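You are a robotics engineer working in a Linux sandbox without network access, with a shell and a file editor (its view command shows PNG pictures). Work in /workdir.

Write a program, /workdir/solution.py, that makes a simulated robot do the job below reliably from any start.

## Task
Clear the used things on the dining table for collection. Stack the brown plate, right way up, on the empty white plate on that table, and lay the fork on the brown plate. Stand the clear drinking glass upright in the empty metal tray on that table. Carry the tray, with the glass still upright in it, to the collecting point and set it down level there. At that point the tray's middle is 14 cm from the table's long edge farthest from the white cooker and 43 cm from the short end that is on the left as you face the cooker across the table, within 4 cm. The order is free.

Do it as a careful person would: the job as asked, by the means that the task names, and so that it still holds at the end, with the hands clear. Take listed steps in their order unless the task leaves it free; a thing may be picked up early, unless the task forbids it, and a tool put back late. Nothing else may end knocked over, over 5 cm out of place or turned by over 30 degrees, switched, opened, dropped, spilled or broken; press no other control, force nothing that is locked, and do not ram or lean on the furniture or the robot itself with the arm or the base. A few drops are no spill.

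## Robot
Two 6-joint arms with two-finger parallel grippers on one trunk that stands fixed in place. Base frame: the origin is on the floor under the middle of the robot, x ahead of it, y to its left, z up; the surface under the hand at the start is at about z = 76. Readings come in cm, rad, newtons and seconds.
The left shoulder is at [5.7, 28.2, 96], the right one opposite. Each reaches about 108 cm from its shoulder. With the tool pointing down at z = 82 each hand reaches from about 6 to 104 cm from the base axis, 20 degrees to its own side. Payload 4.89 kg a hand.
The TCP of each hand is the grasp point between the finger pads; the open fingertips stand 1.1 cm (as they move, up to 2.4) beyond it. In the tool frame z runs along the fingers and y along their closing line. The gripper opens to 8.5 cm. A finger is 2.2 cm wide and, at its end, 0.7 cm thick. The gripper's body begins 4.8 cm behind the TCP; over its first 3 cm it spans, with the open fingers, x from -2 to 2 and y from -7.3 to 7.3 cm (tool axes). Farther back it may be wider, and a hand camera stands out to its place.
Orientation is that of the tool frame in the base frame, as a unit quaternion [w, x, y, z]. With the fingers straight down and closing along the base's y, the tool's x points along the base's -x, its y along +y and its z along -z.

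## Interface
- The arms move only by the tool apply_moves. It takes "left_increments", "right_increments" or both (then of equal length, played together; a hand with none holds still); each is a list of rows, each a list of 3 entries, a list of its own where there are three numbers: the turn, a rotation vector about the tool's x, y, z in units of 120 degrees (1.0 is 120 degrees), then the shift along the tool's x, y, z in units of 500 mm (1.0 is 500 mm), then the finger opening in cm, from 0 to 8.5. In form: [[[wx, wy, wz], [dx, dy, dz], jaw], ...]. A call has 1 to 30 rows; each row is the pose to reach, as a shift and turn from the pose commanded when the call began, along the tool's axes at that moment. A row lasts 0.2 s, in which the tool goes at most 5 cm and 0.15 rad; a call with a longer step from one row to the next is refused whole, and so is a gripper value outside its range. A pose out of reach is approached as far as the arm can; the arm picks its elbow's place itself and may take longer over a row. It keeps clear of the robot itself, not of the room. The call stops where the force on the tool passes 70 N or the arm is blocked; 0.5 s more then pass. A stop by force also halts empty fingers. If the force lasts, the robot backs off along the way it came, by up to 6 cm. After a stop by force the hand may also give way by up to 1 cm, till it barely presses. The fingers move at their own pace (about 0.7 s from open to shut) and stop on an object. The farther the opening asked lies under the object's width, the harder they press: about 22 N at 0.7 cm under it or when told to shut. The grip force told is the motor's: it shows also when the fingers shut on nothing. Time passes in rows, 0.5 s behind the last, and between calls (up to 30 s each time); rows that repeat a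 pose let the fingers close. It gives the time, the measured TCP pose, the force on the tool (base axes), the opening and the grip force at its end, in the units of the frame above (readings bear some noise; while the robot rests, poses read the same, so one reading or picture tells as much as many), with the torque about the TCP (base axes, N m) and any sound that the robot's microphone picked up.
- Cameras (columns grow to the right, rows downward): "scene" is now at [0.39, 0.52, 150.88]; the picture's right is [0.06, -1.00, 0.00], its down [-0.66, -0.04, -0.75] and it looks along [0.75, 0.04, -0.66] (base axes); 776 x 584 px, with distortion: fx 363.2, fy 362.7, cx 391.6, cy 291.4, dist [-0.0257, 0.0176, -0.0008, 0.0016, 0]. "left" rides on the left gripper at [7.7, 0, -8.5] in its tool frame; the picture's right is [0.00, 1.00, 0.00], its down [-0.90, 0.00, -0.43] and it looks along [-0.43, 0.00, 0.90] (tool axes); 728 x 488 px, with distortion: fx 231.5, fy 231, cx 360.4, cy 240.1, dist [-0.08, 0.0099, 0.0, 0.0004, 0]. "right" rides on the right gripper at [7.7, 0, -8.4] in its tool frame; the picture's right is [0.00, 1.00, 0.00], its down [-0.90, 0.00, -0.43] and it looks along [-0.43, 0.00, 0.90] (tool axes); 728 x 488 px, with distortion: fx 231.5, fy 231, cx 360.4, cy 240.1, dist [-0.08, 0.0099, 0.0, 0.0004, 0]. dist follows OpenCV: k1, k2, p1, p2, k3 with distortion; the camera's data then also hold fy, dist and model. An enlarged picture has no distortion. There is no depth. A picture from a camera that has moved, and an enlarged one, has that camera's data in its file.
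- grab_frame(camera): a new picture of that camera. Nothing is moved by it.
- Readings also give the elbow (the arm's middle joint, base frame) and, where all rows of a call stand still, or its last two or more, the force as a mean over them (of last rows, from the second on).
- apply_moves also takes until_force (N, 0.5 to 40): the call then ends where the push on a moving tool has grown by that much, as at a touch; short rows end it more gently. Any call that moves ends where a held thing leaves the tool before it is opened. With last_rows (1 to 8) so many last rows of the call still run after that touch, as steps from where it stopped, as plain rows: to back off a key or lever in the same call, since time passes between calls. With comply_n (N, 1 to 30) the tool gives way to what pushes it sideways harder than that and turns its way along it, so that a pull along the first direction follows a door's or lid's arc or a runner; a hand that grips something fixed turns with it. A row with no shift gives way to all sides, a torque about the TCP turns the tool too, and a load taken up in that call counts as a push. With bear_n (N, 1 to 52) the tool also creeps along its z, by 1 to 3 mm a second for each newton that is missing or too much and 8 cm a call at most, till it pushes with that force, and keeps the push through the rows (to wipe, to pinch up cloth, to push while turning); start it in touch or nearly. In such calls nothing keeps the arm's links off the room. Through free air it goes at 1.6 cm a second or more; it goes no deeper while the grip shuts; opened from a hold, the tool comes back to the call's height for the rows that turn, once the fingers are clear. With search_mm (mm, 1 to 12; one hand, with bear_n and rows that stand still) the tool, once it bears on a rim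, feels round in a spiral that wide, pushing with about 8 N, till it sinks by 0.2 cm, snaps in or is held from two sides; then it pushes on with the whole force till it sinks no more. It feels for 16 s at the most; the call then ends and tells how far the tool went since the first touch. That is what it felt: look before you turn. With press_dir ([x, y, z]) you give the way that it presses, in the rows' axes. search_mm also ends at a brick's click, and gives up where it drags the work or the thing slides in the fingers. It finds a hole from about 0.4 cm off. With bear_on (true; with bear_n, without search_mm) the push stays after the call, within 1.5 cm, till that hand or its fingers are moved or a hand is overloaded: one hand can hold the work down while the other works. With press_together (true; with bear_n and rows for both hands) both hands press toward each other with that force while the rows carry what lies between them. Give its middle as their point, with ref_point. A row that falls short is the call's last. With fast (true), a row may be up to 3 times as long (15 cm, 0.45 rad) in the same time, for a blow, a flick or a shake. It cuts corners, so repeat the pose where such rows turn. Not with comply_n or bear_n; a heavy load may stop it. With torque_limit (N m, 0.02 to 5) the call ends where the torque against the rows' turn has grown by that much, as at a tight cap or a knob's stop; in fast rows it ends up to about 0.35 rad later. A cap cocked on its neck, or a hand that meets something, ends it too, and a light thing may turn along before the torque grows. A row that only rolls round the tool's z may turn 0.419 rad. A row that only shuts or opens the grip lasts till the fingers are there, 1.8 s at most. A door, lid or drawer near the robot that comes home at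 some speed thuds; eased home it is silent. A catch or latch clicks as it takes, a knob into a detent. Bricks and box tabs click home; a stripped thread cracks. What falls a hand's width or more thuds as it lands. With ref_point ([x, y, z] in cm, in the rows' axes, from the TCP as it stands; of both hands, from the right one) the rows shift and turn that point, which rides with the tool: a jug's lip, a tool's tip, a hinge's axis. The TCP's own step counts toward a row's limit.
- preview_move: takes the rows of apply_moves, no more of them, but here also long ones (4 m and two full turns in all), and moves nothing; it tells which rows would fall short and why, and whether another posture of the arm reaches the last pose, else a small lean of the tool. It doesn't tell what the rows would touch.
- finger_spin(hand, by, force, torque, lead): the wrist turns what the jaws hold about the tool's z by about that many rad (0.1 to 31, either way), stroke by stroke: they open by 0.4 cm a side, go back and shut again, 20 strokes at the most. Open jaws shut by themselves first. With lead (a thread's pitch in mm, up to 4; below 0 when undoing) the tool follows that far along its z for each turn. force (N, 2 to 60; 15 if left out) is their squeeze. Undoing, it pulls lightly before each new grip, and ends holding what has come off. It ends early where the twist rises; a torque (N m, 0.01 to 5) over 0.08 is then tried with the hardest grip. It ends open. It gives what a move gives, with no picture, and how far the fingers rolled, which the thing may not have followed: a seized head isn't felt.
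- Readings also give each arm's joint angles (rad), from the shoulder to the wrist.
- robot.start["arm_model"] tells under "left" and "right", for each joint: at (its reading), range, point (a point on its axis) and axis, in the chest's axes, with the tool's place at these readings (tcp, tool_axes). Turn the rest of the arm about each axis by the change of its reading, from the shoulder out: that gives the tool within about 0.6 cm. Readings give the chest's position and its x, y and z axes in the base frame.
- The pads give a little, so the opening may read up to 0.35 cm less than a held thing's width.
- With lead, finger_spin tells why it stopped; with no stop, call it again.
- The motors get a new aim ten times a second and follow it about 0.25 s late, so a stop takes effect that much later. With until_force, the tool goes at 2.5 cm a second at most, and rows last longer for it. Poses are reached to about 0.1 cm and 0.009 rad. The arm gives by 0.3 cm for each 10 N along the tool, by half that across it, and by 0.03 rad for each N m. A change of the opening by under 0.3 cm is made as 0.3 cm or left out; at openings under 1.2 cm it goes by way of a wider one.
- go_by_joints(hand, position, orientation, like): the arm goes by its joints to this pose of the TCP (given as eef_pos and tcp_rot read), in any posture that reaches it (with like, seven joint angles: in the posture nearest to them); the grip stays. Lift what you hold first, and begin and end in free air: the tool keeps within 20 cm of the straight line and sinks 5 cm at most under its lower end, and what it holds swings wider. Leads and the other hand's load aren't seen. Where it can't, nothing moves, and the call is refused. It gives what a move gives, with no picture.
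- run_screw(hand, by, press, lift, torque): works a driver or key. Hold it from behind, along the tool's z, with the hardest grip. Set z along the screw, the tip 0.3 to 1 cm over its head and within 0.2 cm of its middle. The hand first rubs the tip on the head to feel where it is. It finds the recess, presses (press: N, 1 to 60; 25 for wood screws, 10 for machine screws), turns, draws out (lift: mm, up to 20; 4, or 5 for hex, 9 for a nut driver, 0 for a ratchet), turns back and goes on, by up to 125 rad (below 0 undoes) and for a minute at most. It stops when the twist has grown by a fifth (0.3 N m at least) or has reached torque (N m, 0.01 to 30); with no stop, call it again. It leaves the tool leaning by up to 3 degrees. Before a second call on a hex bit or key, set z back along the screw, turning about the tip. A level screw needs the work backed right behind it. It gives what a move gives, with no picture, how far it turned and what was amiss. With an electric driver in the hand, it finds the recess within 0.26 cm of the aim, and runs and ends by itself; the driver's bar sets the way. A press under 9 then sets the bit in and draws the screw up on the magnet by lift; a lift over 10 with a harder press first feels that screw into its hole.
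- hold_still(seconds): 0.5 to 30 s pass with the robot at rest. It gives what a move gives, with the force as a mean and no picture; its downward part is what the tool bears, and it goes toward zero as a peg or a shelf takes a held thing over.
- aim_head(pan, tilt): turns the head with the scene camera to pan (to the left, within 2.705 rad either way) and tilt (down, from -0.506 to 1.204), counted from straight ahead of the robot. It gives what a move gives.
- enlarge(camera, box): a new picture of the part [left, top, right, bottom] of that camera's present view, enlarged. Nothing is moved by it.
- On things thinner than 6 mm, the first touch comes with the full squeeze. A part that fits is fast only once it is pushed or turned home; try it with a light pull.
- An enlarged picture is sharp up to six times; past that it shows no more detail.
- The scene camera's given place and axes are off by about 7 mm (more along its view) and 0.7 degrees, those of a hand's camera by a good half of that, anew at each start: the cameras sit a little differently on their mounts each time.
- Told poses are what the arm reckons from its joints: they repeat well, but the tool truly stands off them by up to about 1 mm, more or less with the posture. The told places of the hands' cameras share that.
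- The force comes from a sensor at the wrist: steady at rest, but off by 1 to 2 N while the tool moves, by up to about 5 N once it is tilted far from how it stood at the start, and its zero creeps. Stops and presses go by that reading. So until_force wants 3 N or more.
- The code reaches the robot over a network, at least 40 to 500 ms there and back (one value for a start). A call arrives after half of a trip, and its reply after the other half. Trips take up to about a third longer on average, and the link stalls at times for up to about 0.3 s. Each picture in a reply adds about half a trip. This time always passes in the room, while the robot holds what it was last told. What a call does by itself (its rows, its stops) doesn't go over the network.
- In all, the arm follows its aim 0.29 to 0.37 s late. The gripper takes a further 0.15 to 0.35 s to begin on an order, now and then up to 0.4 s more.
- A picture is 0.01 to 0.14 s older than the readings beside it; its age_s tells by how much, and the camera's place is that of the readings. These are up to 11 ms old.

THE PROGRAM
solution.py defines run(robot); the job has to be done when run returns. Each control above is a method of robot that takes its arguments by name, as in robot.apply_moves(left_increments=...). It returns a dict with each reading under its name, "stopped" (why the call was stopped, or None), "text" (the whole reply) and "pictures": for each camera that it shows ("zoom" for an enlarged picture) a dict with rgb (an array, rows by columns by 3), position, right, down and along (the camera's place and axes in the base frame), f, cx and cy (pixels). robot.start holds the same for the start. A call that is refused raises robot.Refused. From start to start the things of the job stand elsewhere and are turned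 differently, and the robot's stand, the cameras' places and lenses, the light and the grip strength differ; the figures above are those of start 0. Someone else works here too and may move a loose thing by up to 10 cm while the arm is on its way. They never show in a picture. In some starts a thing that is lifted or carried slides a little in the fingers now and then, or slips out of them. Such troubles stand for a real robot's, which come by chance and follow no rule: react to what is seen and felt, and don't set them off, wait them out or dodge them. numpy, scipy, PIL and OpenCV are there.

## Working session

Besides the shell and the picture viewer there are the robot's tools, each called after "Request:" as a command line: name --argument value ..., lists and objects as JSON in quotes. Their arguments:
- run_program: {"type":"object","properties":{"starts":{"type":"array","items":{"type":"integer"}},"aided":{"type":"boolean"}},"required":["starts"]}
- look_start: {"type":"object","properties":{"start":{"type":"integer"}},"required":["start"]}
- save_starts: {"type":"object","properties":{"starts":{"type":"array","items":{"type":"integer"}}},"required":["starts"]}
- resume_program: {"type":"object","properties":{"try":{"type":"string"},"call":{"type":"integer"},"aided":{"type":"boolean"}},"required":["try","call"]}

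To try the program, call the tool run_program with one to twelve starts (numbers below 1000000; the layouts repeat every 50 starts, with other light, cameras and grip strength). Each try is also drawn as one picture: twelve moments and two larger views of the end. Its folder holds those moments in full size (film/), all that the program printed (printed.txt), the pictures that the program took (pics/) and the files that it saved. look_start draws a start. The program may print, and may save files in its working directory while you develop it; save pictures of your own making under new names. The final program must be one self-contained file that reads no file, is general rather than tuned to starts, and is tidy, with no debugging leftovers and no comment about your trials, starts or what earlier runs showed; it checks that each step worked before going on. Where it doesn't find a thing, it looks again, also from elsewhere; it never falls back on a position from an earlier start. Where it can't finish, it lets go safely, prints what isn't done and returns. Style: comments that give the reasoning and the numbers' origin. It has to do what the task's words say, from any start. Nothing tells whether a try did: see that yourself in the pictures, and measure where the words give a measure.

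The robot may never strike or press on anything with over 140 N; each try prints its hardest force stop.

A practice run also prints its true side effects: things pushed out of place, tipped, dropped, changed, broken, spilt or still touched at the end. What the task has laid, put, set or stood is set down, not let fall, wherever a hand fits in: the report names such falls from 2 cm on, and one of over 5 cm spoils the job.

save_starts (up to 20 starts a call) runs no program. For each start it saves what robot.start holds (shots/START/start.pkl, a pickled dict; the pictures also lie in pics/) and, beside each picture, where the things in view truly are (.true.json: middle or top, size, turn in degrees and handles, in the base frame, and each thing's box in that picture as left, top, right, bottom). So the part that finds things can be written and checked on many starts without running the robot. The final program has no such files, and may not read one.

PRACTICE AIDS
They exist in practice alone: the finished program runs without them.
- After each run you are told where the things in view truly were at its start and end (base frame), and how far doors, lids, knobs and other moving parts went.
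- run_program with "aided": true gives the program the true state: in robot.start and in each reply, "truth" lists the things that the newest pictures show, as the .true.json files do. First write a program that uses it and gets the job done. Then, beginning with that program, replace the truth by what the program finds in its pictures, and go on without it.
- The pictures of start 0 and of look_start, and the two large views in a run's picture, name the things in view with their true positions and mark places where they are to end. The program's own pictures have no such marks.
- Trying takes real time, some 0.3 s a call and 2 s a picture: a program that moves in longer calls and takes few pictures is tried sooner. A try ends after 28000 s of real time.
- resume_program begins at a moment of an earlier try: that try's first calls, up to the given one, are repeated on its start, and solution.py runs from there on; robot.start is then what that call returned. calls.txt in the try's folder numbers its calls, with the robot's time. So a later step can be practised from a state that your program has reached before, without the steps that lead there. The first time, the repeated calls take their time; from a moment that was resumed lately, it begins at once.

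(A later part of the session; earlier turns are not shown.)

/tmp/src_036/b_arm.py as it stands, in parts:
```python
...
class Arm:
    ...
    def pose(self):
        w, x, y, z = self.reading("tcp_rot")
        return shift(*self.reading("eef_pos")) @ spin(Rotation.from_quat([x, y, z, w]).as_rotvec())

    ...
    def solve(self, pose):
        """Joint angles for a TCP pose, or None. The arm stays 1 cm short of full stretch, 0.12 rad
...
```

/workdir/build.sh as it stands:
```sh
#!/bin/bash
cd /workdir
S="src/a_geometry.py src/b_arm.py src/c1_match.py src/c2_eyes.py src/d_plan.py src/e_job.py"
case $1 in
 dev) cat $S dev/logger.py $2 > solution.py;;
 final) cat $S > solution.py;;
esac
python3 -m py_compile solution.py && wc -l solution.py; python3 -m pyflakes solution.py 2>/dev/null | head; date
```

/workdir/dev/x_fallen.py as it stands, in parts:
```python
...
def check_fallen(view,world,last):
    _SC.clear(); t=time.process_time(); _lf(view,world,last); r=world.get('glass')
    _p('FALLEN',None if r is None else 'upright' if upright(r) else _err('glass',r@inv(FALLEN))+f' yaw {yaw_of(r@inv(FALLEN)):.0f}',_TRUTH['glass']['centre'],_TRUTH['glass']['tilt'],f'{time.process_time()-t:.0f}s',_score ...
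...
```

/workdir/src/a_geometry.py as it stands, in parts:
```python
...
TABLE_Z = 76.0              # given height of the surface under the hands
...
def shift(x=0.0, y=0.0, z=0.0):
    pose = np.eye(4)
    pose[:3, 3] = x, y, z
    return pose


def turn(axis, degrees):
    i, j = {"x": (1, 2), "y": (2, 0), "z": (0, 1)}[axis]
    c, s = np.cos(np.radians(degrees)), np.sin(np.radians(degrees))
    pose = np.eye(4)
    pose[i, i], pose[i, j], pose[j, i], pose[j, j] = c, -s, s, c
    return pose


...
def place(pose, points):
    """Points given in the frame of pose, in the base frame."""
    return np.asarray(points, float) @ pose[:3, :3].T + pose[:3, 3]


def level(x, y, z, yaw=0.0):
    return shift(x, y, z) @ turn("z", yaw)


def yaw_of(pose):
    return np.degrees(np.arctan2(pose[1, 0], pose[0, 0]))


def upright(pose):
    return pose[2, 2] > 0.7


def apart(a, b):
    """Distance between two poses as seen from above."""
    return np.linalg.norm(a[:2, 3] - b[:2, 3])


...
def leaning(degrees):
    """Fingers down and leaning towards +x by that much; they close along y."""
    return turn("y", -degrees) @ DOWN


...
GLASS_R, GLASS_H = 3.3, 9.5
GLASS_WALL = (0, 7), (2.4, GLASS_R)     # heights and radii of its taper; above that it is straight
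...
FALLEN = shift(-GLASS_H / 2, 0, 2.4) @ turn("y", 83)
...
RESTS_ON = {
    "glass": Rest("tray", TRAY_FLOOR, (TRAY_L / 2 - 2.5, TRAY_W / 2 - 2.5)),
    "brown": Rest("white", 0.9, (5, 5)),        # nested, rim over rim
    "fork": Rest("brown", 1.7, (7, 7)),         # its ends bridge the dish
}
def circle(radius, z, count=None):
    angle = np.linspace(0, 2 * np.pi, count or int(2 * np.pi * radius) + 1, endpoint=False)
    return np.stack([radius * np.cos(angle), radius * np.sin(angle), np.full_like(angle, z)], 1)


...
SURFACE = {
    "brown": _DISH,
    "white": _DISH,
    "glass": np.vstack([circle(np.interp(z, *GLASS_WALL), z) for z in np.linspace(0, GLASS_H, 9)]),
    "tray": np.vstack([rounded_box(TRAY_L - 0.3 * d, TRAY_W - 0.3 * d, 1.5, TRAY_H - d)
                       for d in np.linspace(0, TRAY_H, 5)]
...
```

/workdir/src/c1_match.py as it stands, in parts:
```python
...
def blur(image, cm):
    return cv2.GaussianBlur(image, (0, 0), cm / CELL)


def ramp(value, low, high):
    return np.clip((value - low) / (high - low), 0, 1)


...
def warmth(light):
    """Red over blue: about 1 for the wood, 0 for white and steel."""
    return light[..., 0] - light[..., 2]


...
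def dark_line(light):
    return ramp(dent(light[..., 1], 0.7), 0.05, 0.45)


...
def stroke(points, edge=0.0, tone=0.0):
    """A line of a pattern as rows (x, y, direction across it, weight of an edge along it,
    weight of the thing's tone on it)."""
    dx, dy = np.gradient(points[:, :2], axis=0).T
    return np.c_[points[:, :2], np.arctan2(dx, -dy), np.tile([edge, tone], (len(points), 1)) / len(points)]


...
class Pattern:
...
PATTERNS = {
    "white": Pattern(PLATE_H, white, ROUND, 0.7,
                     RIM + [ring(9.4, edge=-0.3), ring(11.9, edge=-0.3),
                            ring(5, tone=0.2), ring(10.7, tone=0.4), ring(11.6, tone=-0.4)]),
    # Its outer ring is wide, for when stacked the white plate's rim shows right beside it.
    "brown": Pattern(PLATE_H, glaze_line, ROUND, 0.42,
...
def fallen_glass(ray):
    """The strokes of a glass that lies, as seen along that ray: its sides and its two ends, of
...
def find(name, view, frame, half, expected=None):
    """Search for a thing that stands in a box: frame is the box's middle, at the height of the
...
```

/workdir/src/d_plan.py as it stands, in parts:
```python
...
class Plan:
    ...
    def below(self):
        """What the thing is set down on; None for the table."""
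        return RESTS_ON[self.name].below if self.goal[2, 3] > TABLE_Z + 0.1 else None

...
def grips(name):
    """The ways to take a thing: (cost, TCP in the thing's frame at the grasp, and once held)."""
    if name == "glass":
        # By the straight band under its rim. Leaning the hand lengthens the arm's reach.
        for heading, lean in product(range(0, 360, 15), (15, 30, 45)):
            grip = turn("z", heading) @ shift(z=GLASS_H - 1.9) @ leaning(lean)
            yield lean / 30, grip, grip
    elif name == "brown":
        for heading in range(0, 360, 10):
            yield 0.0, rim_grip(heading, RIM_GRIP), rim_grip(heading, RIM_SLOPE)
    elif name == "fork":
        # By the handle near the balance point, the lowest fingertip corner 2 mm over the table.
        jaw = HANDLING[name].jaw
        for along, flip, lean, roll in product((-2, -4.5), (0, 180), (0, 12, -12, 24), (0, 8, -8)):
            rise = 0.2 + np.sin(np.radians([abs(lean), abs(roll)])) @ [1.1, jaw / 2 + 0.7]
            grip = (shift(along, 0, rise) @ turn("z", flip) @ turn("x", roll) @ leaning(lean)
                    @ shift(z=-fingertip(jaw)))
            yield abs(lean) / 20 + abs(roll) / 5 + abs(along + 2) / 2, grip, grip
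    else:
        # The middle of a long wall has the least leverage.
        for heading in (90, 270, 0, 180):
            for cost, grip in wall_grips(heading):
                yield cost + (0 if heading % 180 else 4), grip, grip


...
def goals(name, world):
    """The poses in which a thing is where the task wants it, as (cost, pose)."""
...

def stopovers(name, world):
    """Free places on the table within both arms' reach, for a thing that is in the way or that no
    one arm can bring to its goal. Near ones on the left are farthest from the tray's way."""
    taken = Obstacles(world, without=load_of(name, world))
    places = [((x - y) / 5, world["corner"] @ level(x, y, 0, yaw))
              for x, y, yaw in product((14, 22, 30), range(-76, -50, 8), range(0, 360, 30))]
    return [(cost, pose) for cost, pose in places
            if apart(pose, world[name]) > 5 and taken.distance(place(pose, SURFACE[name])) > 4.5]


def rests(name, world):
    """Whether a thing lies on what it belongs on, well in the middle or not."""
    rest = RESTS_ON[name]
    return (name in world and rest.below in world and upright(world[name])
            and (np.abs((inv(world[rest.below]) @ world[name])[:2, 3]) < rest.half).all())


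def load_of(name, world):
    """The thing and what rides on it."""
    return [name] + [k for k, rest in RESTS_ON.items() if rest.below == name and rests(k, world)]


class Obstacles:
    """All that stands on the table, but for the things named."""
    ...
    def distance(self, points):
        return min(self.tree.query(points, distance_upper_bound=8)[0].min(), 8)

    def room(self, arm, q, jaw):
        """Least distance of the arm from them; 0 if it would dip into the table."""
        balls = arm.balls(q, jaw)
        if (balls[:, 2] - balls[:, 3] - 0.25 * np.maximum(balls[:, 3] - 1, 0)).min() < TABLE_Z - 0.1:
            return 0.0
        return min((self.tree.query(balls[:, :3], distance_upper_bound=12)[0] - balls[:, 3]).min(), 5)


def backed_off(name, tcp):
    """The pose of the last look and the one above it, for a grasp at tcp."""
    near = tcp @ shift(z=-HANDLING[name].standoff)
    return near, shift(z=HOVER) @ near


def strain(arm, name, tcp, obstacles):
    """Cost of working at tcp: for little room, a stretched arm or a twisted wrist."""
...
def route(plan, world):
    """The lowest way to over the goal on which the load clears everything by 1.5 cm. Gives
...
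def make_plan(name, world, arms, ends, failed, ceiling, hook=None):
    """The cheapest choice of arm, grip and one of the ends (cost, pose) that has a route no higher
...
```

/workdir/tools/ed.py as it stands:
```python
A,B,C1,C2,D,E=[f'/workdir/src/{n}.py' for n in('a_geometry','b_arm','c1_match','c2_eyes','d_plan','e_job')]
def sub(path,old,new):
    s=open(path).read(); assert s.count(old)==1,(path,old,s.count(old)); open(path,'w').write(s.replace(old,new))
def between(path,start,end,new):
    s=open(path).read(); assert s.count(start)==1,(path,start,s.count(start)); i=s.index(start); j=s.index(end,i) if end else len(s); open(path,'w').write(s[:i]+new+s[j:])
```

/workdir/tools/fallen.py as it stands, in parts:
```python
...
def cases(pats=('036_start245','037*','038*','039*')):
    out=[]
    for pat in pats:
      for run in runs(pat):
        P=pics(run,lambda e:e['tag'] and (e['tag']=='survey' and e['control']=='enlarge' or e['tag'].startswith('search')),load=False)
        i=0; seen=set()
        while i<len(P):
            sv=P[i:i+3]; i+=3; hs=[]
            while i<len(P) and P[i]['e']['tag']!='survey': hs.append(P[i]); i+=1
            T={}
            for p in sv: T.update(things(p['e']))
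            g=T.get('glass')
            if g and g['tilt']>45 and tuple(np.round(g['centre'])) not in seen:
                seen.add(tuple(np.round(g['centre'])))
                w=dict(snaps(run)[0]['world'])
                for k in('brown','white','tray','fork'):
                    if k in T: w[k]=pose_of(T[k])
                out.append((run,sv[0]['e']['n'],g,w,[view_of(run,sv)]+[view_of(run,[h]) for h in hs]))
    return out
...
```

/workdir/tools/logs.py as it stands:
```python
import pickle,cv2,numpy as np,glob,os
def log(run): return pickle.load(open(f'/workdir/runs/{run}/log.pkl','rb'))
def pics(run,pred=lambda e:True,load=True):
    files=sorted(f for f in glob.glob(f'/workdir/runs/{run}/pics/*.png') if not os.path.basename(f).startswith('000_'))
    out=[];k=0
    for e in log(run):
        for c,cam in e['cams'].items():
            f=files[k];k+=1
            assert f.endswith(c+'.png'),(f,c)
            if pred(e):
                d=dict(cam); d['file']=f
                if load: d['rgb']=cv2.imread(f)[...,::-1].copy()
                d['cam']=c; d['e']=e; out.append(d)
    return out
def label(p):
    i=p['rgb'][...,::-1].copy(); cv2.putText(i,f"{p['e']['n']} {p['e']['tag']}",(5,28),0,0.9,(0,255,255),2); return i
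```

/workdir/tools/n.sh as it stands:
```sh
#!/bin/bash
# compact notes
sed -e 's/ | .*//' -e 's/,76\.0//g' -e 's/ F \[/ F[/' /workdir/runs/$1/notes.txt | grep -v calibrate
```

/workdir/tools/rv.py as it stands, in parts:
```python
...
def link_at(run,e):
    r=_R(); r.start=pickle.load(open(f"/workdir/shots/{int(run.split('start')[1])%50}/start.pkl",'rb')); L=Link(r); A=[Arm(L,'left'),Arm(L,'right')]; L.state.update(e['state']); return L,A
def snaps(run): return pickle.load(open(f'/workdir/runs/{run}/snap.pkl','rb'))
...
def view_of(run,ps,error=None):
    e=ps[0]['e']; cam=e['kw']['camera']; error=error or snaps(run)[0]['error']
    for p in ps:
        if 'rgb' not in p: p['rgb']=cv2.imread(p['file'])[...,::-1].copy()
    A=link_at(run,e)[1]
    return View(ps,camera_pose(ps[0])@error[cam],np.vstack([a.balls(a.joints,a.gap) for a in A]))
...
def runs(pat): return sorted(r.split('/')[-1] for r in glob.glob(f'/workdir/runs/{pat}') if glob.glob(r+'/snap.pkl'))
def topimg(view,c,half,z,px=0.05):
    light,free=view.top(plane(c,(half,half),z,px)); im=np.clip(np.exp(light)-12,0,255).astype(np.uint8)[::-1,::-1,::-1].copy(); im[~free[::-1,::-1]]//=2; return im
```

```bash
cd /workdir && python3 - <<'E'
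import sys; sys.path.insert(0,'tools')
from ed import *
sub(D,'''        # By the straight band under its rim. Leaning the hand lengthens the arm's reach.
        for heading, lean in product(range(0, 360, 15), (15, 30, 45)):
            grip = turn("z", heading) @ shift(z=GLASS_H - 1.9) @ leaning(lean)
            yield lean / 30, grip, grip
''','''        # By the straight band under its rim. Leaning the hand lengthens the arm's reach, and lets
        # it stand up a glass that lies. From right aside, with the camera on top, is for need only.
        for heading, (lean, cost) in product(range(0, 360, 15), ((15, 0.5), (30, 1), (45, 1.5), (-70, 10))):
            grip = turn("z", heading) @ shift(z=GLASS_H - 1.9) @ leaning(lean)
            yield cost, grip, grip
''')
E
python3 - <<'E'
import sys; sys.path.insert(0,'/workdir/tools')
from fallen import *
rng=np.random.default_rng(0)
C=cases()
for run,n,g,w,V in C:
    L,A=link_at(run,log(run)[n])
    w.pop('glass',None); check_fallen(V[0],w,shift(*(g['centre'][:2]+rng.uniform(-9,9,2)),80))
    p=make_plan('glass',w,A,goals('glass',w),[],7) or make_plan('glass',w,A,stopovers('glass',w),[],7); print(run,n,p and (p.arm.side,round(p.grip[2,2],2),p.below))
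run,n,g,w,V=C[0]; L,A=link_at(run,log(run)[n]); ok=[]
for i in range(40):
    f=w['corner']@level(rng.uniform(12,40),rng.uniform(-85,-40),0,rng.uniform(0,360))
    if Obstacles(w,without=['glass']).distance(place(f@FALLEN,SURFACE['glass']))<0.3: continue
    w['glass']=f@FALLEN
    p=make_plan('glass',w,A,goals('glass',w),[],7) or make_plan('glass',w,A,stopovers('glass',w),[],7)
    print(np.round(f[:2,3]),round(yaw_of(f)),p and (p.arm.side,round(p.grip[2,2],2),p.below),'room %.1f'%Obstacles(w,without=['glass']).distance(place(f@FALLEN,SURFACE['glass'])))
E
./build.sh dev dev/x_fallen.py
```

```text
036_start245 149 None
037_start306 47 ('right', np.float64(-0.87), 'tray')
037_start306 128 ('right', np.float64(-0.71), 'tray')
037_start310 78 ('right', np.float64(-0.87), 'tray')
037_start310 135 None
[66. 13.] 63 ('left', np.float64(-0.87), 'tray') room 8.0
[89.  4.] 108 ('left', np.float64(-0.87), 'tray') room 5.3
[83.  9.] -139 ('left', np.float64(-0.87), 'tray') room 2.2
[76. 25.] -7 None room 0.6
[84.  9.] -112 ('left', np.float64(-0.87), 'tray') room 2.4
[71.  8.] 30 ('left', np.float64(-0.71), 'tray') room 8.0
[69.  0.] -74 ('right', np.float64(-0.71), None) room 1.1
[73. 10.] 72 ('left', np.float64(-0.87), 'tray') room 7.0
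[91. -4.] 38 ('left', np.float64(-0.34), None) room 1.4
[91.  2.] 153 ('left', np.float64(-0.87), 'tray') room 6.9
[78. 14.] 179 ('left', np.float64(-0.87), 'tray') room 1.9
[80. 15.] 149 ('left', np.float64(-0.87), 'tray') room 1.5
[85. 12.] -25 None room 1.2
[68. 13.] -26 ('right', np.float64(-0.71), 'tray') room 8.0
[77. 22.] 14 None room 0.4
[85.  8.] 10 None room 3.5
[77. 23.] -158 None room 0.3
1603 solution.py
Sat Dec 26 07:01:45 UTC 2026
```

```bash
cd /workdir && python3 - <<'E'
import sys; sys.path.insert(0,'/workdir/tools')
from fallen import *
run,n,g,w,V=cases()[0]; L,A=link_at(run,log(run)[n])
w.pop('glass',None); check_fallen(V[0],w,shift(80,8,80)); ob=Obstacles(w,without=['glass'])
for arm in A:
  for cost,grip,_ in grips('glass'):
    tcp=w['glass']@grip
    if tcp[2,2]<-0.55 and abs(tcp[2,1])<0.3:
        qs=[arm.solve(p) for p in(tcp,*backed_off('glass',tcp))]
        print(arm.side,cost,np.round(tcp[:3,2],2),[None if q is None else round(ob.room(arm,q,8.5),1) for q in qs], qs[0] is not None and np.round(qs[0],1), round(strain(arm,'glass',tcp,ob),1))
print(A[0].limits)
E
```

```text
left 1 [-0.8  -0.06 -0.6 ] [None, None, None] False inf
left 1.5 [-0.61 -0.05 -0.79] [None, None, None] False inf
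left 1 [-0.81  0.07 -0.58] [None, None, None] False inf
left 1.5 [-0.63  0.13 -0.76] [None, None, None] False inf
left 10 [-0.21 -0.26 -0.94] [None, None, None] False inf
left 10 [-0.22 -0.02 -0.97] [np.float64(0.9), None, None] [ 0.2  1.3  0.4  1.4  1.5 -2.9] inf
left 10 [-0.25  0.22 -0.94] [None, None, None] False inf
left 1 [-0.79 -0.19 -0.58] [None, None, None] False inf
left 1.5 [-0.6  -0.23 -0.76] [None, None, None] False inf
right 1 [-0.8  -0.06 -0.6 ] [None, None, None] False inf
right 1.5 [-0.61 -0.05 -0.79] [None, None, None] False inf
right 1 [-0.81  0.07 -0.58] [None, None, None] False inf
right 1.5 [-0.63  0.13 -0.76] [None, None, None] False inf
right 10 [-0.21 -0.26 -0.94] [None, None, None] False inf
right 10 [-0.22 -0.02 -0.97] [None, None, None] False inf
right 10 [-0.25  0.22 -0.94] [None, None, None] False inf
right 1 [-0.79 -0.19 -0.58] [None, None, None] False inf
right 1.5 [-0.6  -0.23 -0.76] [None, None, None] False inf
[[-2.96706  2.96706]
 [-1.65806  1.95477]
 [ 0.03491  2.86234]
 [-1.15192  4.76475]
 [-2.96706  2.96706]
 [-3.05433  3.05433]]
```

```bash
cd /workdir && sed -i 's/(-70, 10)/(-85, 10)/' src/d_plan.py && python3 - <<'E'
import sys; sys.path.insert(0,'/workdir/tools')
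from fallen import *
C=cases()
run,n,g,w,V=C[0]; L,A=link_at(run,log(run)[n])
w.pop('glass',None); check_fallen(V[0],w,shift(80,8,80)); ob=Obstacles(w,without=['glass'])
for arm in A:
  for cost,grip,_ in grips('glass'):
    tcp=w['glass']@grip
    if tcp[2,2]<-0.9 and abs(tcp[2,1])<0.3:
        qs=[arm.solve(p) for p in(tcp,*backed_off('glass',tcp))]
        print(arm.side,cost,np.round(tcp[:3,2],2),[None if q is None else round(ob.room(arm,q,8.5),1) for q in qs], qs[0] is not None and np.round(qs[0],1), round(strain(arm,'glass',tcp,ob),1))
for x in(70,78,85):
  for y in(-2,8):
    o=[]
    for yaw in(-40,-20,0,20,40):
        w['glass']=level(x,y,76,yaw)@FALLEN
        if Obstacles(w,without=['glass']).distance(place(w['glass'],SURFACE['glass']))<0.3: o.append('x'); continue
        p=make_plan('glass',w,A,goals('glass',w),[],7) or make_plan('glass',w,A,stopovers('glass',w),[],7)
        o.append(p and f'{p.arm.side[0]}{np.degrees(np.arccos(-p.grip[2,2])):.0f}{p.below}')
    print(x,y,o,flush=True)
E
```

```text
left 10 [ 0.05 -0.25 -0.97] [np.float64(0.4), None, None] [ 0.2  1.   1.   2.1  1.3 -2.9] inf
left 10 [ 0.03  0.   -1.  ] [np.float64(0.9), np.float64(4.5), 5] [ 0.2  1.1  0.9  2.   1.6 -2.8] 3.0
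left 10 [ 0.01  0.26 -0.97] [np.float64(1.1), 5, 5] [ 0.3  1.2  0.7  1.8  1.8 -2.7] 2.8
right 10 [ 0.05 -0.25 -0.97] [None, None, None] False inf
right 10 [ 0.03  0.   -1.  ] [None, None, None] False inf
right 10 [ 0.01  0.26 -0.97] [None, 5, None] False inf
70 -2 [None, None, 'x', None, None]
70 8 ['r45tray', None, None, 'l45tray', 'l30tray']
78 -2 ['x', 'x', 'x', 'x', 'x']
78 8 ['l85None', 'l85None', None, None, 'l45tray']
85 -2 [None, None, None, None, None]
85 8 ['l85None', None, None, None, None]
```

```bash
cd /workdir && python3 - <<'E'
import sys; sys.path.insert(0,'/workdir/tools')
from fallen import *
C=cases(('036_start245',))
run,n,g,w,V=C[0]; L,A=link_at(run,log(run)[n])
for x,y,yaw in((70,8,0),(78,8,0),(82.7,9.9,4),(85,8,20)):
    w['glass']=level(x,y,76,yaw)@FALLEN; ob=Obstacles(w,without=['glass'])
    picks=[(arm,grip) for arm in A for c,grip,_ in grips('glass') if np.isfinite(strain(arm,'glass',w['glass']@grip,ob))]
    ends=stopovers('glass',w)
    print(x,y,yaw,'picks',[(a.side[0],round(np.degrees(np.arccos(-g[2,2])))) for a,g in picks],'ends',sorted({tuple(np.round(e[1][:2,3]).tolist()) for e in ends}))
    for arm,grip in picks:
        ok=[e for c,e in ends if np.isfinite(strain(arm,'glass',e@grip,ob))]
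        r=[route(Plan('glass',arm,grip,grip,e,2.0),w)[1] is not None for e in ok[:12]]
        print('   ',len(ok),r, [(np.round(e[:2,3]).tolist(),np.round((e@grip)[:2,2],1).tolist()) for e in ok[:4]])
E
```

```text
70 8 0 picks [('l', 85), ('l', 85), ('l', 85), ('r', 85), ('r', 85), ('r', 85), ('r', 85)] ends [(67.0, 13.0), (75.0, 5.0), (75.0, 13.0), (83.0, 5.0)]
    1 [False] [([67.0, 13.0], [-0.5, -0.9])]
    3 [False, False, False] [([67.0, 13.0], [-0.7, -0.7]), ([67.0, 13.0], [-0.3, -1.0]), ([75.0, 13.0], [-0.3, -1.0])]
    1 [False] [([67.0, 13.0], [-0.5, -0.9])]
    0 [] []
    0 [] []
    0 [] []
    0 [] []
78 8 0 picks [('l', 85), ('l', 85), ('l', 85), ('r', 85), ('r', 85), ('r', 85)] ends [(67.0, 5.0), (67.0, 13.0), (75.0, 13.0), (83.0, 5.0)]
    2 [False, False] [([67.0, 5.0], [-0.5, -0.9]), ([67.0, 13.0], [-0.5, -0.9])]
    3 [False, False, False] [([67.0, 13.0], [-0.7, -0.7]), ([67.0, 13.0], [-0.3, -1.0]), ([75.0, 13.0], [-0.3, -1.0])]
    2 [False, False] [([67.0, 5.0], [-0.5, -0.9]), ([67.0, 13.0], [-0.5, -0.9])]
    0 [] []
    0 [] []
    0 [] []
82.7 9.9 4 picks [('l', 85), ('l', 85)] ends [(67.0, 5.0), (67.0, 13.0), (75.0, 5.0), (83.0, 5.0)]
    2 [False, False] [([67.0, 5.0], [-0.5, -0.9]), ([67.0, 13.0], [-0.5, -0.9])]
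    2 [False, False] [([67.0, 13.0], [-0.7, -0.7]), ([67.0, 13.0], [-0.3, -1.0])]
85 8 20 picks [('l', 85), ('l', 85)] ends [(67.0, 5.0), (67.0, 13.0), (75.0, 5.0), (75.0, 13.0)]
    3 [False, False, False] [([67.0, 13.0], [-0.7, -0.7]), ([67.0, 13.0], [-0.3, -1.0]), ([75.0, 13.0], [-0.3, -1.0])]
    2 [False, False] [([67.0, 5.0], [-0.5, -0.9]), ([67.0, 13.0], [-0.5, -0.9])]
```

```bash
cd /workdir && python3 - <<'E'
import sys; sys.path.insert(0,'tools')
from ed import *
between(D,'''        # By the straight band under its rim''','''    elif name == "brown":''','''        # By the straight band under its rim. Leaning the hand lengthens the arm's reach, and lets
        # it stand up a glass that lies. With 85 degrees it takes that from straight above.
        for heading, lean in product(range(0, 360, 15), (15, 30, 45, 85, -85)):
            grip = turn("z", heading) @ shift(z=GLASS_H - 1.9) @ leaning(lean)
            yield (lean / 30 if abs(lean) < 60 else 10), grip, grip
''')
between(D,'def stopovers(','def rests(','''def stopovers(name, world):
    """Free places on the table within both arms' reach, for a thing that is in the way or that no
    one arm can bring to its goal. Near ones on the left are farthest from the tray's way. A glass
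    that lies is laid there with its mouth to the robot, the side from which it can be stood up."""
    taken = Obstacles(world, without=load_of(name, world))
    turns = ([turn("z", yaw) for yaw in range(0, 360, 30)] if upright(world[name]) else
             [turn("z", yaw) @ FALLEN for yaw in range(120, 241, 30)])
    places = [((x - y) / 5, world["corner"] @ shift(x, y) @ turned)
              for x, y, turned in product((14, 22, 30), range(-76, -50, 8), turns)]
    return [(cost, pose) for cost, pose in places
            if apart(pose, world[name]) > 5 and taken.distance(place(pose, SURFACE[name])) > 4.5]


''')
sub(D,'''        return RESTS_ON[self.name].below if self.goal[2, 3] > TABLE_Z + 0.1 else None''','''        raised = upright(self.goal) and self.goal[2, 3] > TABLE_Z + 0.1
        return RESTS_ON[self.name].below if raised else None''')
E
python3 - <<'E'
import sys; sys.path.insert(0,'/workdir/tools')
from fallen import *
C=cases(('036_start245',))
run,n,g,w,V=C[0]; L,A=link_at(run,log(run)[n])
for x,y in((70,8),(82.7,9.9),(86,0),(66,-8)):
    o=[]
    for yaw in(-40,-20,4,20,40):
        w['glass']=level(x,y,76,yaw)@FALLEN
        if Obstacles(w,without=['glass']).distance(place(w['glass'],SURFACE['glass']))<0.3: o.append('x'); continue
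        p=make_plan('glass',w,A,goals('glass',w),[],7) or make_plan('glass',w,A,stopovers('glass',w),[],7)
        s=p and f'{p.arm.side[0]}{np.degrees(np.arccos(-p.grip[2,2])):.0f}{p.below}'
        if p and not p.below:
            w['glass']=p.goal; q=make_plan('glass',w,A,goals('glass',w),[],7); s+=f'->{np.round(p.goal[:2,3])} {bool(q)}'
        o.append(s)
    print(x,y,o,flush=True)
E
./build.sh dev dev/x_fallen.py
```

```text
70 8 ['r45tray', 'l85None->[69. 17.] True', 'l85None->[69. 17.] True', 'l45tray', 'l30tray']
82.7 9.9 ['l85None->[69. 17.] True', 'l85None->[69. 17.] True', 'l85None->[69. 17.] True', 'l85None->[69.  9.] True', 'l85None->[69.  9.] True']
86 0 [None, 'r85None->[69. 17.] True', 'l85None->[69. 17.] True', 'l85None->[69.  9.] True', 'l85None->[69.  9.] True']
66 -8 ['x', None, 'x', 'x', None]
1607 solution.py
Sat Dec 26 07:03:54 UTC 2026
```

Request:
run_program --starts '[304,308,312,314]' --aided true

```text
start 304: the program ran to its end; ended at 462 s after 169 calls; force stops 0; side effects: none; picture: runs/038_start304/film.png
truly, at the start (base frame, cm): plate middle [65.0, 21.0, 77.4], turned -90.0 degrees; plate middle [91.0, 31.0, 77.4], turned -90.0 degrees; fork middle [69.1, 2.5, 76.4], turned 159.0 degrees; glass middle [93.8, 9.3, 80.7], turned -99.0 degrees; baking tin middle [78.6, -24.9, 78.3], turned 171.0 degrees; dinner place top [70.0, 35.0, 76.0], turned -90.0 degrees; green napkin middle [70.2, -43.1, 76.1], its own corners [[56.3, -32.5, 76.1], [59.2, -56.2, 76.1], [83.2, -53.5, 76.1], [80.3, -29.8, 76.6]], 100% lying open
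truly, at the end (base frame, cm): plate middle [65.0, 21.0, 77.4], turned -90.0 degrees; plate middle [91.0, 31.0, 77.4], turned -90.0 degrees; fork middle [69.1, 2.5, 76.4], turned 159.0 degrees; glass middle [78.7, -25.2, 81.2], turned -15.0 degrees; baking tin middle [78.7, -24.9, 78.3], turned 171.0 degrees; dinner place top [70.0, 35.0, 76.0], turned -90.0 degrees; green napkin middle [70.2, -43.1, 76.1], its own corners [[56.3, -32.5, 76.1], [59.2, -56.2, 76.1], [83.2, -53.5, 76.1], [80.3, -29.8, 76.6]], 100% lying open

start 308: the program ran to its end; ended at 291 s after 120 calls; force stops 0; side effects: water glass tipped; picture: runs/038_start308/film.png
truly, at the start (base frame, cm): plate middle [60.0, 16.0, 77.4], turned -90.0 degrees; plate middle [86.0, 26.0, 77.4], turned -90.0 degrees; fork middle [74.8, -6.2, 76.4], turned -88.0 degrees; glass middle [87.7, -13.8, 80.7], turned 115.0 degrees; baking tin middle [72.1, -29.7, 78.3], turned 2.0 degrees; dinner place top [65.0, 30.0, 76.0], turned -90.0 degrees; mug middle [85.8, 42.5, 80.6], turned -60.0 degrees; green napkin middle [65.2, -48.1, 76.1], its own corners [[51.3, -37.4, 76.1], [54.2, -61.2, 76.1], [78.2, -58.5, 76.1], [75.3, -34.8, 76.6]], 100% lying open
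truly, at the end (base frame, cm): plate middle [60.0, 16.0, 77.4], turned -90.0 degrees; plate middle [86.0, 26.0, 77.4], turned -90.0 degrees; fork middle [74.8, -6.2, 76.4], turned -88.0 degrees; glass middle [65.4, -6.9, 79.0], turned -178.0 degrees; baking tin middle [72.1, -29.7, 78.3], turned 2.0 degrees; dinner place top [65.0, 30.0, 76.0], turned -90.0 degrees; green napkin middle [65.2, -48.1, 76.1], its own corners [[51.3, -37.4, 76.1], [54.2, -61.2, 76.1], [78.2, -58.5, 76.1], [75.3, -34.8, 76.6]], 100% lying open; mug middle [85.8, 42.5, 80.6], turned -60.0 degrees

start 312: the program ran to its end; ended at 148 s after 62 calls; force stops 0; side effects: water glass tipped; picture: runs/038_start312/film.png
truly, at the start (base frame, cm): plate middle [65.0, 21.0, 77.4], turned -90.0 degrees; plate middle [91.0, 31.0, 77.4], turned -90.0 degrees; fork middle [81.2, -2.5, 76.4], turned -104.0 degrees; glass middle [92.8, -7.4, 80.7], turned -65.0 degrees; baking tin middle [64.3, -14.5, 78.2], turned -80.0 degrees; dinner place top [70.0, 35.0, 76.0], turned -90.0 degrees
truly, at the end (base frame, cm): plate middle [65.0, 21.0, 77.4], turned -90.0 degrees; plate middle [91.0, 31.0, 77.4], turned -90.0 degrees; fork middle [81.2, -2.5, 76.4], turned -104.0 degrees; glass middle [88.8, 1.4, 79.0], turned -174.0 degrees; baking tin middle [64.3, -14.5, 78.2], turned -80.0 degrees; dinner place top [70.0, 35.0, 76.0], turned -90.0 degrees; green napkin middle [70.2, -43.1, 76.1], its own corners [[56.3, -32.4, 76.1], [59.2, -56.2, 76.1], [83.2, -53.5, 76.1], [80.3, -29.8, 76.6]], 100% lying open

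start 314: the program ran to its end; ended at 144 s after 62 calls; force stops 0; side effects: water glass tipped; picture: runs/038_start314/film.png
truly, at the start (base frame, cm): plate middle [60.0, 21.0, 77.4], turned -90.0 degrees; plate middle [86.0, 31.0, 77.4], turned -90.0 degrees; fork middle [67.8, 1.5, 76.4], turned 6.0 degrees; glass middle [85.4, -16.0, 80.7], turned 174.0 degrees; baking tin middle [62.0, -20.0, 78.3], turned -90.0 degrees; dinner place top [65.0, 35.0, 76.0], turned -90.0 degrees; mug middle [85.8, 47.5, 80.6], turned -60.0 degrees; green napkin middle [65.2, -43.1, 76.1], its own corners [[51.3, -32.4, 76.1], [54.2, -56.2, 76.1], [78.2, -53.5, 76.1], [75.3, -29.8, 76.6]], 100% lying open
truly, at the end (base frame, cm): plate middle [60.0, 21.0, 77.4], turned -90.0 degrees; plate middle [86.0, 31.0, 77.4], turned -90.0 degrees; fork middle [67.8, 1.5, 76.4], turned 6.0 degrees; glass middle [86.4, -9.2, 79.0], turned 38.0 degrees; baking tin middle [62.0, -20.0, 78.3], turned -90.0 degrees; dinner place top [65.0, 35.0, 76.0], turned -90.0 degrees; green napkin middle [65.2, -43.1, 76.1], its own corners [[51.3, -32.4, 76.1], [54.2, -56.2, 76.1], [78.2, -53.5, 76.1], [75.3, -29.8, 76.6]], 100% lying open; mug middle [85.8, 47.5, 80.6], turned -60.0 degrees
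truly, parts that move: egg box lid turns from 0 (shut) to 150 (open) degrees: -0 at the start, -0 to -0 on the way, -0 at the end
```

```bash
cd /workdir; for s in 304 308 312 314; do echo == $s; tools/n.sh 038_start$s | sed -E 's/ (brown|white|fork|napkin|tray)\([^)]*\)e[0-9.]*!?!?//g' | grep -v "SEARCH.*None\|close\|sunk\|corner" | cut -c1-150; done
```

```text
== 304
[28] SURVEY 10s glass(93.9,9.3)e0.1
[28] LAY [87.  -7.1 76. ] yaw 175
[34]   take True gap 6.60 F[-2.3, -0.4, -0.1] short 0.06
[40]   carry True gap 6.60 F[-1.3, -0.9, -0.9] h4.7
[42]   set_down True gap 6.60 F[-1.3, -1.2, 0.6] dz 0.07
[50] SURVEY 10s glass(75.9,-5.6)e11.1!!
[50] FALLEN (87.3,-6.6)e0.4 yaw 175 [86.9, -6.7, 79.0] 84 5s fa0.46 fa0.98 fa0.31 fa0.43 fa0.91 fa0.34 fa0.31 fa0.33 fa0.37
[50] PLAN goal glass left lean 54 to (78.8,-24.8) turn 95 2s
[54]   take True gap 6.53 F[0.7, -1.0, 1.9] short 0.06
[61]   carry True gap 6.53 F[-0.4, -0.9, 0.6] h6.8
[63]   set_down True gap 6.53 F[-0.8, -1.2, 1.9] dz -0.22
[71] SURVEY 10s glass(78.9,-24.7,76.4)e0.3
[71] LAY [84.  13.8 76. ] yaw -179
[77]   take True gap 6.75 F[-1.1, -2.3, 2.5] short 0.05
[82]   carry True gap 6.75 F[1.5, -0.8, -0.5] h6.3
[84]   set_down True gap 6.75 F[1.7, -0.4, 2.3] dz 0.08
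[92] SURVEY 9s glass(73.1,12.7)e10.9!!
[92] FALLEN (84.0,13.8)e0.1 yaw -180 [83.9, 13.8, 79.0] 84 5s fa0.43 fa0.89 fa0.31 fa0.38 fa0.88 fa0.34 fa0.28 fa0.35 fa0.36
[92] PLAN goal glass right lean 54 to (78.8,-24.8) turn -94 2s
[96]   take True gap 6.55 F[-2.7, -0.5, 0.2] short 0.08
[104]   carry True gap 6.55 F[-1.3, 0.9, -0.7] h6.2
[106]   set_down True gap 6.55 F[-1.3, 0.3, 1.3] dz 0.00
[114] SURVEY 10s glass(79.0,-24.7,76.4)e0.2
[114] LAY [ 76.9 -24.1  76.4] yaw 152
[119]   take True gap 6.47 F[-1.4, 0.6, 0.3] short 0.10
[124]   carry True gap 6.47 F[-1.4, -1.5, -0.8] h4.7
[126]   set_down True gap 6.47 F[-2.2, -1.5, 0.1] dz 0.04
[134] SURVEY 9s glassNone
[148] FALLEN (77.5,-24.2)e0.8 yaw 154 [76.7, -24.2, 79.4] 84 5s fa0.50 fa0.39 fa0.36 fa0.38 fa1.01 fa0.45 fa0.38 fa0.41 fa0.36
[148] PLAN goal glass right lean 38 to (78.8,-24.8) turn -89 0s
[152]   take True gap 6.80 F[-1.3, -1.1, 0.7] short 0.04
[159]   carry True gap 6.80 F[-1.3, 1.5, -0.9] h4.4
[161]   set_down True gap 6.80 F[-1.3, 1.1, 0.9] dz -0.48
[169] SURVEY 9s glass(78.9,-25.1,76.4)e0.2
== 308
[28] SURVEY 11s glass(87.7,-13.7)e0.1
[28] LAY [87.4 -5.7 76. ] yaw -169
[34]   take True gap 6.62 F[1.3, -3.4, 1.5] short 0.09
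[40]   carry True gap 6.62 F[1.9, -2.8, -2.1] h4.7
[42]   set_down True gap 6.62 F[1.9, -2.3, -0.4] dz 0.22
[50] SURVEY 10s glassNone
[64] FALLEN (87.5,-5.1)e0.4 yaw -167 [87.2, -5.2, 79.0] 84 5s fa0.46 fa0.38 fa0.26 fa0.39 fa1.02 fa0.28 fa0.41 fa0.95 fa0.35
[64] PLAN goal glass left lean 53 to (72.2,-29.6) turn 90 1s
[68]   take True gap 6.85 F[2.4, -3.3, -1.5] short 0.04
[75]   carry True gap 6.85 F[-2.5, -0.8, -0.8] h6.3
[77]   set_down True gap 6.85 F[-2.9, -1.5, 0.9] dz -0.16
[85] SURVEY 10s glass(72.4,-29.3,76.4)e0.2
[85] LAY [65.3 -6.9 76. ] yaw 88
[90]   take True gap 6.77 F[-1.8, 0.6, -0.7] short 0.06
[96]   carry True gap 6.77 F[-1.9, -0.3, -3.1] h7.9
[98]   set_down True gap 6.77 F[-1.7, 0.1, -2.0] dz -0.12
[106] SURVEY 10s glassNone
[120] FALLEN None [65.4, -6.9, 79.0] 84 5s fa0.35 fa0.37 fa0.36 fa0.38 fa0.48 fa0.48 fa0.39 fa0.30 fa0.30
== 312
[28] SURVEY 11s glass(92.8,-7.4)e0.0
[28] LAY [89.4  1.4 76. ] yaw -88
[33]   take True gap 6.64 F[-0.1, 1.4, 1.1] short 0.08
[38]   carry True gap 6.64 F[-1.3, 0.2, -2.0] h4.7
[40]   set_down True gap 6.64 F[-1.6, 0.4, -0.2] dz 0.34
[48] SURVEY 10s glassNone
[62] FALLEN None [88.8, 1.4, 79.0] 84 5s fa0.38 fa0.37 fa0.41 fa0.30 fa0.54 fa0.31 fa0.40 fa0.37 fa0.36
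== 314
[28] SURVEY 10s glass(85.7,-16.0)e0.3
[28] LAY [86.2 -9.4 76. ] yaw -71
[33]   take True gap 6.75 F[-0.2, 1.0, -0.8] short 0.08
[38]   carry True gap 6.67 F[-1.2, -0.4, -1.0] h4.7
[40]   set_down True gap 6.67 F[-1.3, -0.1, 1.4] dz 0.03
[48] SURVEY 10s glassNone
[62] FALLEN None [86.4, -9.2, 79.0] 84 5s fa0.36 fa0.38 fa0.48 fa0.45 fa0.41 fa0.33 fa0.44 fa0.43 fa0.35
```

```bash
cd /workdir && python3 - <<'E'
import sys; sys.path.insert(0,'/workdir/tools')
from fallen import *
rows=[]
for run,n,g,w,V in cases(('038_start308','038_start312','038_start314'))[1:]:
    c=g['centre'][:2]; near=sorted(V[1:],key=lambda v:np.hypot(*(v.pose[:2,3]-c)))[:2]
    ims=[topimg(v,c,8,79.3,0.04) for v in [V[0]]+near]
    s,p=find('fallen',V[0],shift(*c,76),(1,1)); print(run,s,np.round(p[:2,3]-c,1),yaw_of(p))
    ray=place(p,(0,0,3.3))-V[0].pose[:3,3]; S=np.vstack(fallen_glass(ray@p[:3,:3])); S=S[S[:,3]>0]
    im=ims[0].copy()
    for q in place(p,np.c_[S[:,:2],0*S[:,0]]): cv2.circle(im,(int(200-(q[1]-c[1])/0.04),int(200-(q[0]-c[0])/0.04)),1,(0,255,0),-1)
    rows.append(np.hstack([im]+ims))
cv2.imwrite('/workdir/view/a.png',np.vstack(rows))
E
```

```text
038_start308 0.3516887925844947 [0.1 0.2] 87.71052074138112
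```

View /workdir/view/a.png

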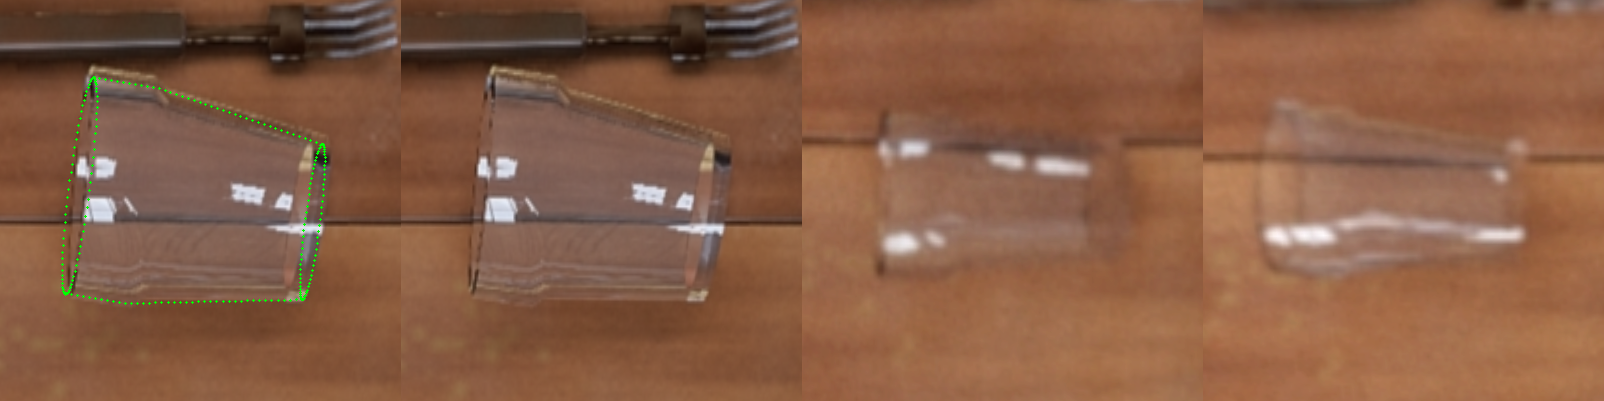

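```bash
cd /workdir && python3 - <<'E'
s=open('tools/fallen.py').read()
s=s.replace("for run in runs(pat):","for run in sorted(r.split('/')[-1] for r in glob.glob(f'/workdir/runs/{pat}')):\n        import os; has=os.path.exists(f'/workdir/runs/{run}/snap.pkl'); err=None if has else {c:np.eye(4) for c in('scene','left','right')}; before=None")
s=s.replace("w=dict(snaps(run)[0]['world'])","w=dict(snaps(run)[0]['world']) if has else {'corner':shift(48,65,76)}")
s=s.replace("[view_of(run,sv)]+[view_of(run,[h]) for h in hs]))","[view_of(run,sv,err)]+[view_of(run,[h],err) for h in hs])); w['before']=view_of(run,before,err)\n            if g and g['tilt']<5: before=sv")
open('tools/fallen.py','w').write(s)
E
cat > /tmp/ev.py <<'E'
import sys,re; sys.path.insert(0,'/workdir/tools')
import rv
from fallen import *
from multiprocessing import Pool
def make(side_e,side_t,ring_e,ring_t,far_e,nb):
  def fallen_glass(ray):
    def seen(points,**k):
        points = place(FALLEN, points)
        return stroke(points - ray * (points[:, 2:] - GLASS_R) / ray[2],**k)
    def end(z, grown=0.0): return circle(np.interp(z, *GLASS_WALL) + grown - 0.1, z, 80)
    x, y, along = ray @ FALLEN[:3, :3]
    near, far, outward = (GLASS_H, 0, 0.5) if along < 0 else (0, GLASS_H, -0.5)
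    z = np.linspace(0, GLASS_H, 40)[:, None]
    across = np.array([-y, x, 0]) / np.hypot(x, y)
    return ([seen(z * [0, 0, 1] + side * (np.interp(z, *GLASS_WALL) + grown) * across, edge=edge,tone=tone)
             for side in (-1, 1) for grown, edge,tone in ((-1.5,0,side_t/2),(-0.5,0,side_t/2),(-0.1, side_e,0), (0.7, -side_e*nb,-side_t))]
            + [seen(end(near), edge=ring_e, tone=ring_t), seen(end(near + outward, 0.6), edge=-0.7*ring_e*nb, tone=-ring_t*.7), seen(end(far), edge=far_e)])
  return fallen_glass
class Change:
    def __init__(s,a,b): s.a,s.b,s.pose=a,b,a.pose
    def top(s,p):
        (a,f),(b,_)=s.a.top(p),s.b.top(p); d=a-b; return d-np.median(d,axis=(0,1)).astype(np.float32),f
def haze(l): w=warmth(l); return ramp(blur(w,4)-w,-0.05,0.2)
def mix(l): return dark_line(l)+haze(l)
def changed(l): return ramp(np.abs(blur(l,0.15)).max(-1),0.03,0.12)
def paler(l): return ramp(-blur(warmth(l),.15),0.02,0.12)
C=cases()
def one(par):
    tone,ch,*par=par
    rv.fallen_glass=make(*par); rv.PATTERNS['fallen']=Pattern(GLASS_R,tone,range(0,360,8),0.6,[])
    tr=[];fa=[]
    for run,n,g,w,V in C:
        v=Change(V[0],w['before']) if ch else V[0]; c=np.array(g['centre'][:2])
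        hints=sorted([find('fallen',v,shift(*c+o+(3,-2),76),(8,8)) for o in product((-16,0,16),repeat=2)],key=lambda f:-f[0])
        t=[h for h in hints if np.hypot(*(h[1][:2,3]-c))<2.5]; f=[h for h in hints if np.hypot(*(h[1][:2,3]-c))>=2.5]
        tr.append('%.2f(%.0f)'%(t[0][0],yaw_of(t[0][1])) if t else '-'); fa.append('%.2f(%.0f,%.0f)'%(f[0][0],*f[0][1][:2,3]-c))
    return f"{tone.__name__} {ch} {par}\n  true {' '.join(tr)}\n  false {' '.join(fa)}"
with Pool(2) as P:
    for o in P.imap(one,[(mix,0,.25,.2,.25,.2,.2,1),(changed,1,.15,.25,.2,0,.2,1),(paler,1,.25,.2,.25,0,.25,1),(haze,0,.25,.2,.3,0,.25,1)]): print(o,flush=True)
E
time python3 /tmp/ev.py
```

```text
mix 0 [0.25, 0.2, 0.25, 0.2, 0.2, 1]
  true 1.02(6) 1.22(162) 0.93(148) - 0.61(30) 1.19(174) 1.16(180) 0.86(153) 1.30(-168) 0.59(89) 0.72(-87) -
  false 0.52(10,-24) 0.81(18,-28) 0.77(6,-26) 0.77(6,-27) 0.65(-5,-24) 0.88(23,-22) 0.62(11,11) 0.68(-13,-26) 0.69(16,-10) 0.56(19,-19) 0.69(17,-27) 0.84(23,-24)
changed 1 [0.15, 0.25, 0.2, 0, 0.2, 1]
  true 0.65(5) 0.60(-4) 0.74(149) 0.68(47) 0.53(-30) 0.68(174) 0.69(-180) 0.84(154) 0.68(-168) 0.44(93) - -
  false 0.57(-14,3) 0.38(9,-0) 0.57(-2,2) 0.38(8,-6) 0.31(-4,2) 0.50(9,16) 0.38(-6,-1) 0.54(-4,2) 0.53(4,-9) 0.94(10,-23) 0.60(7,-9) 0.50(2,-10)
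paler 1 [0.25, 0.2, 0.25, 0, 0.25, 1]
  true 0.91(4) 0.68(161) 0.74(147) 0.73(46) 0.59(-32) 1.03(174) 0.99(180) 0.78(155) 1.08(-168) 0.70(88) 0.73(-86) 0.71(-69)
  false 0.27(-8,6) 0.41(-4,1) 0.40(-4,3) 0.26(10,-7) 0.35(-4,-3) 0.51(-6,1) 0.51(-6,0) 0.39(-4,2) 0.53(-6,-1) 0.72(10,-23) 0.30(8,-10) 0.36(1,-9)
haze 0 [0.25, 0.2, 0.3, 0, 0.25, 1]
  true 0.83(4) 1.03(162) 0.80(149) 0.65(47) 0.61(29) 1.01(174) 0.94(-180) 0.73(153) 1.06(-168) 0.53(89) 0.64(-86) 0.63(-69)
  false 0.51(10,-24) 0.76(18,-29) 0.68(-21,-26) 0.58(9,-9) 0.60(5,-23) 0.84(20,-20) 0.54(11,11) 0.59(-5,-25) 0.54(15,-26) 0.51(18,-19) 0.80(17,-28) 0.72(23,-24)
real	2m35.574s
user	5m0.461s
sys	0m3.423s
```

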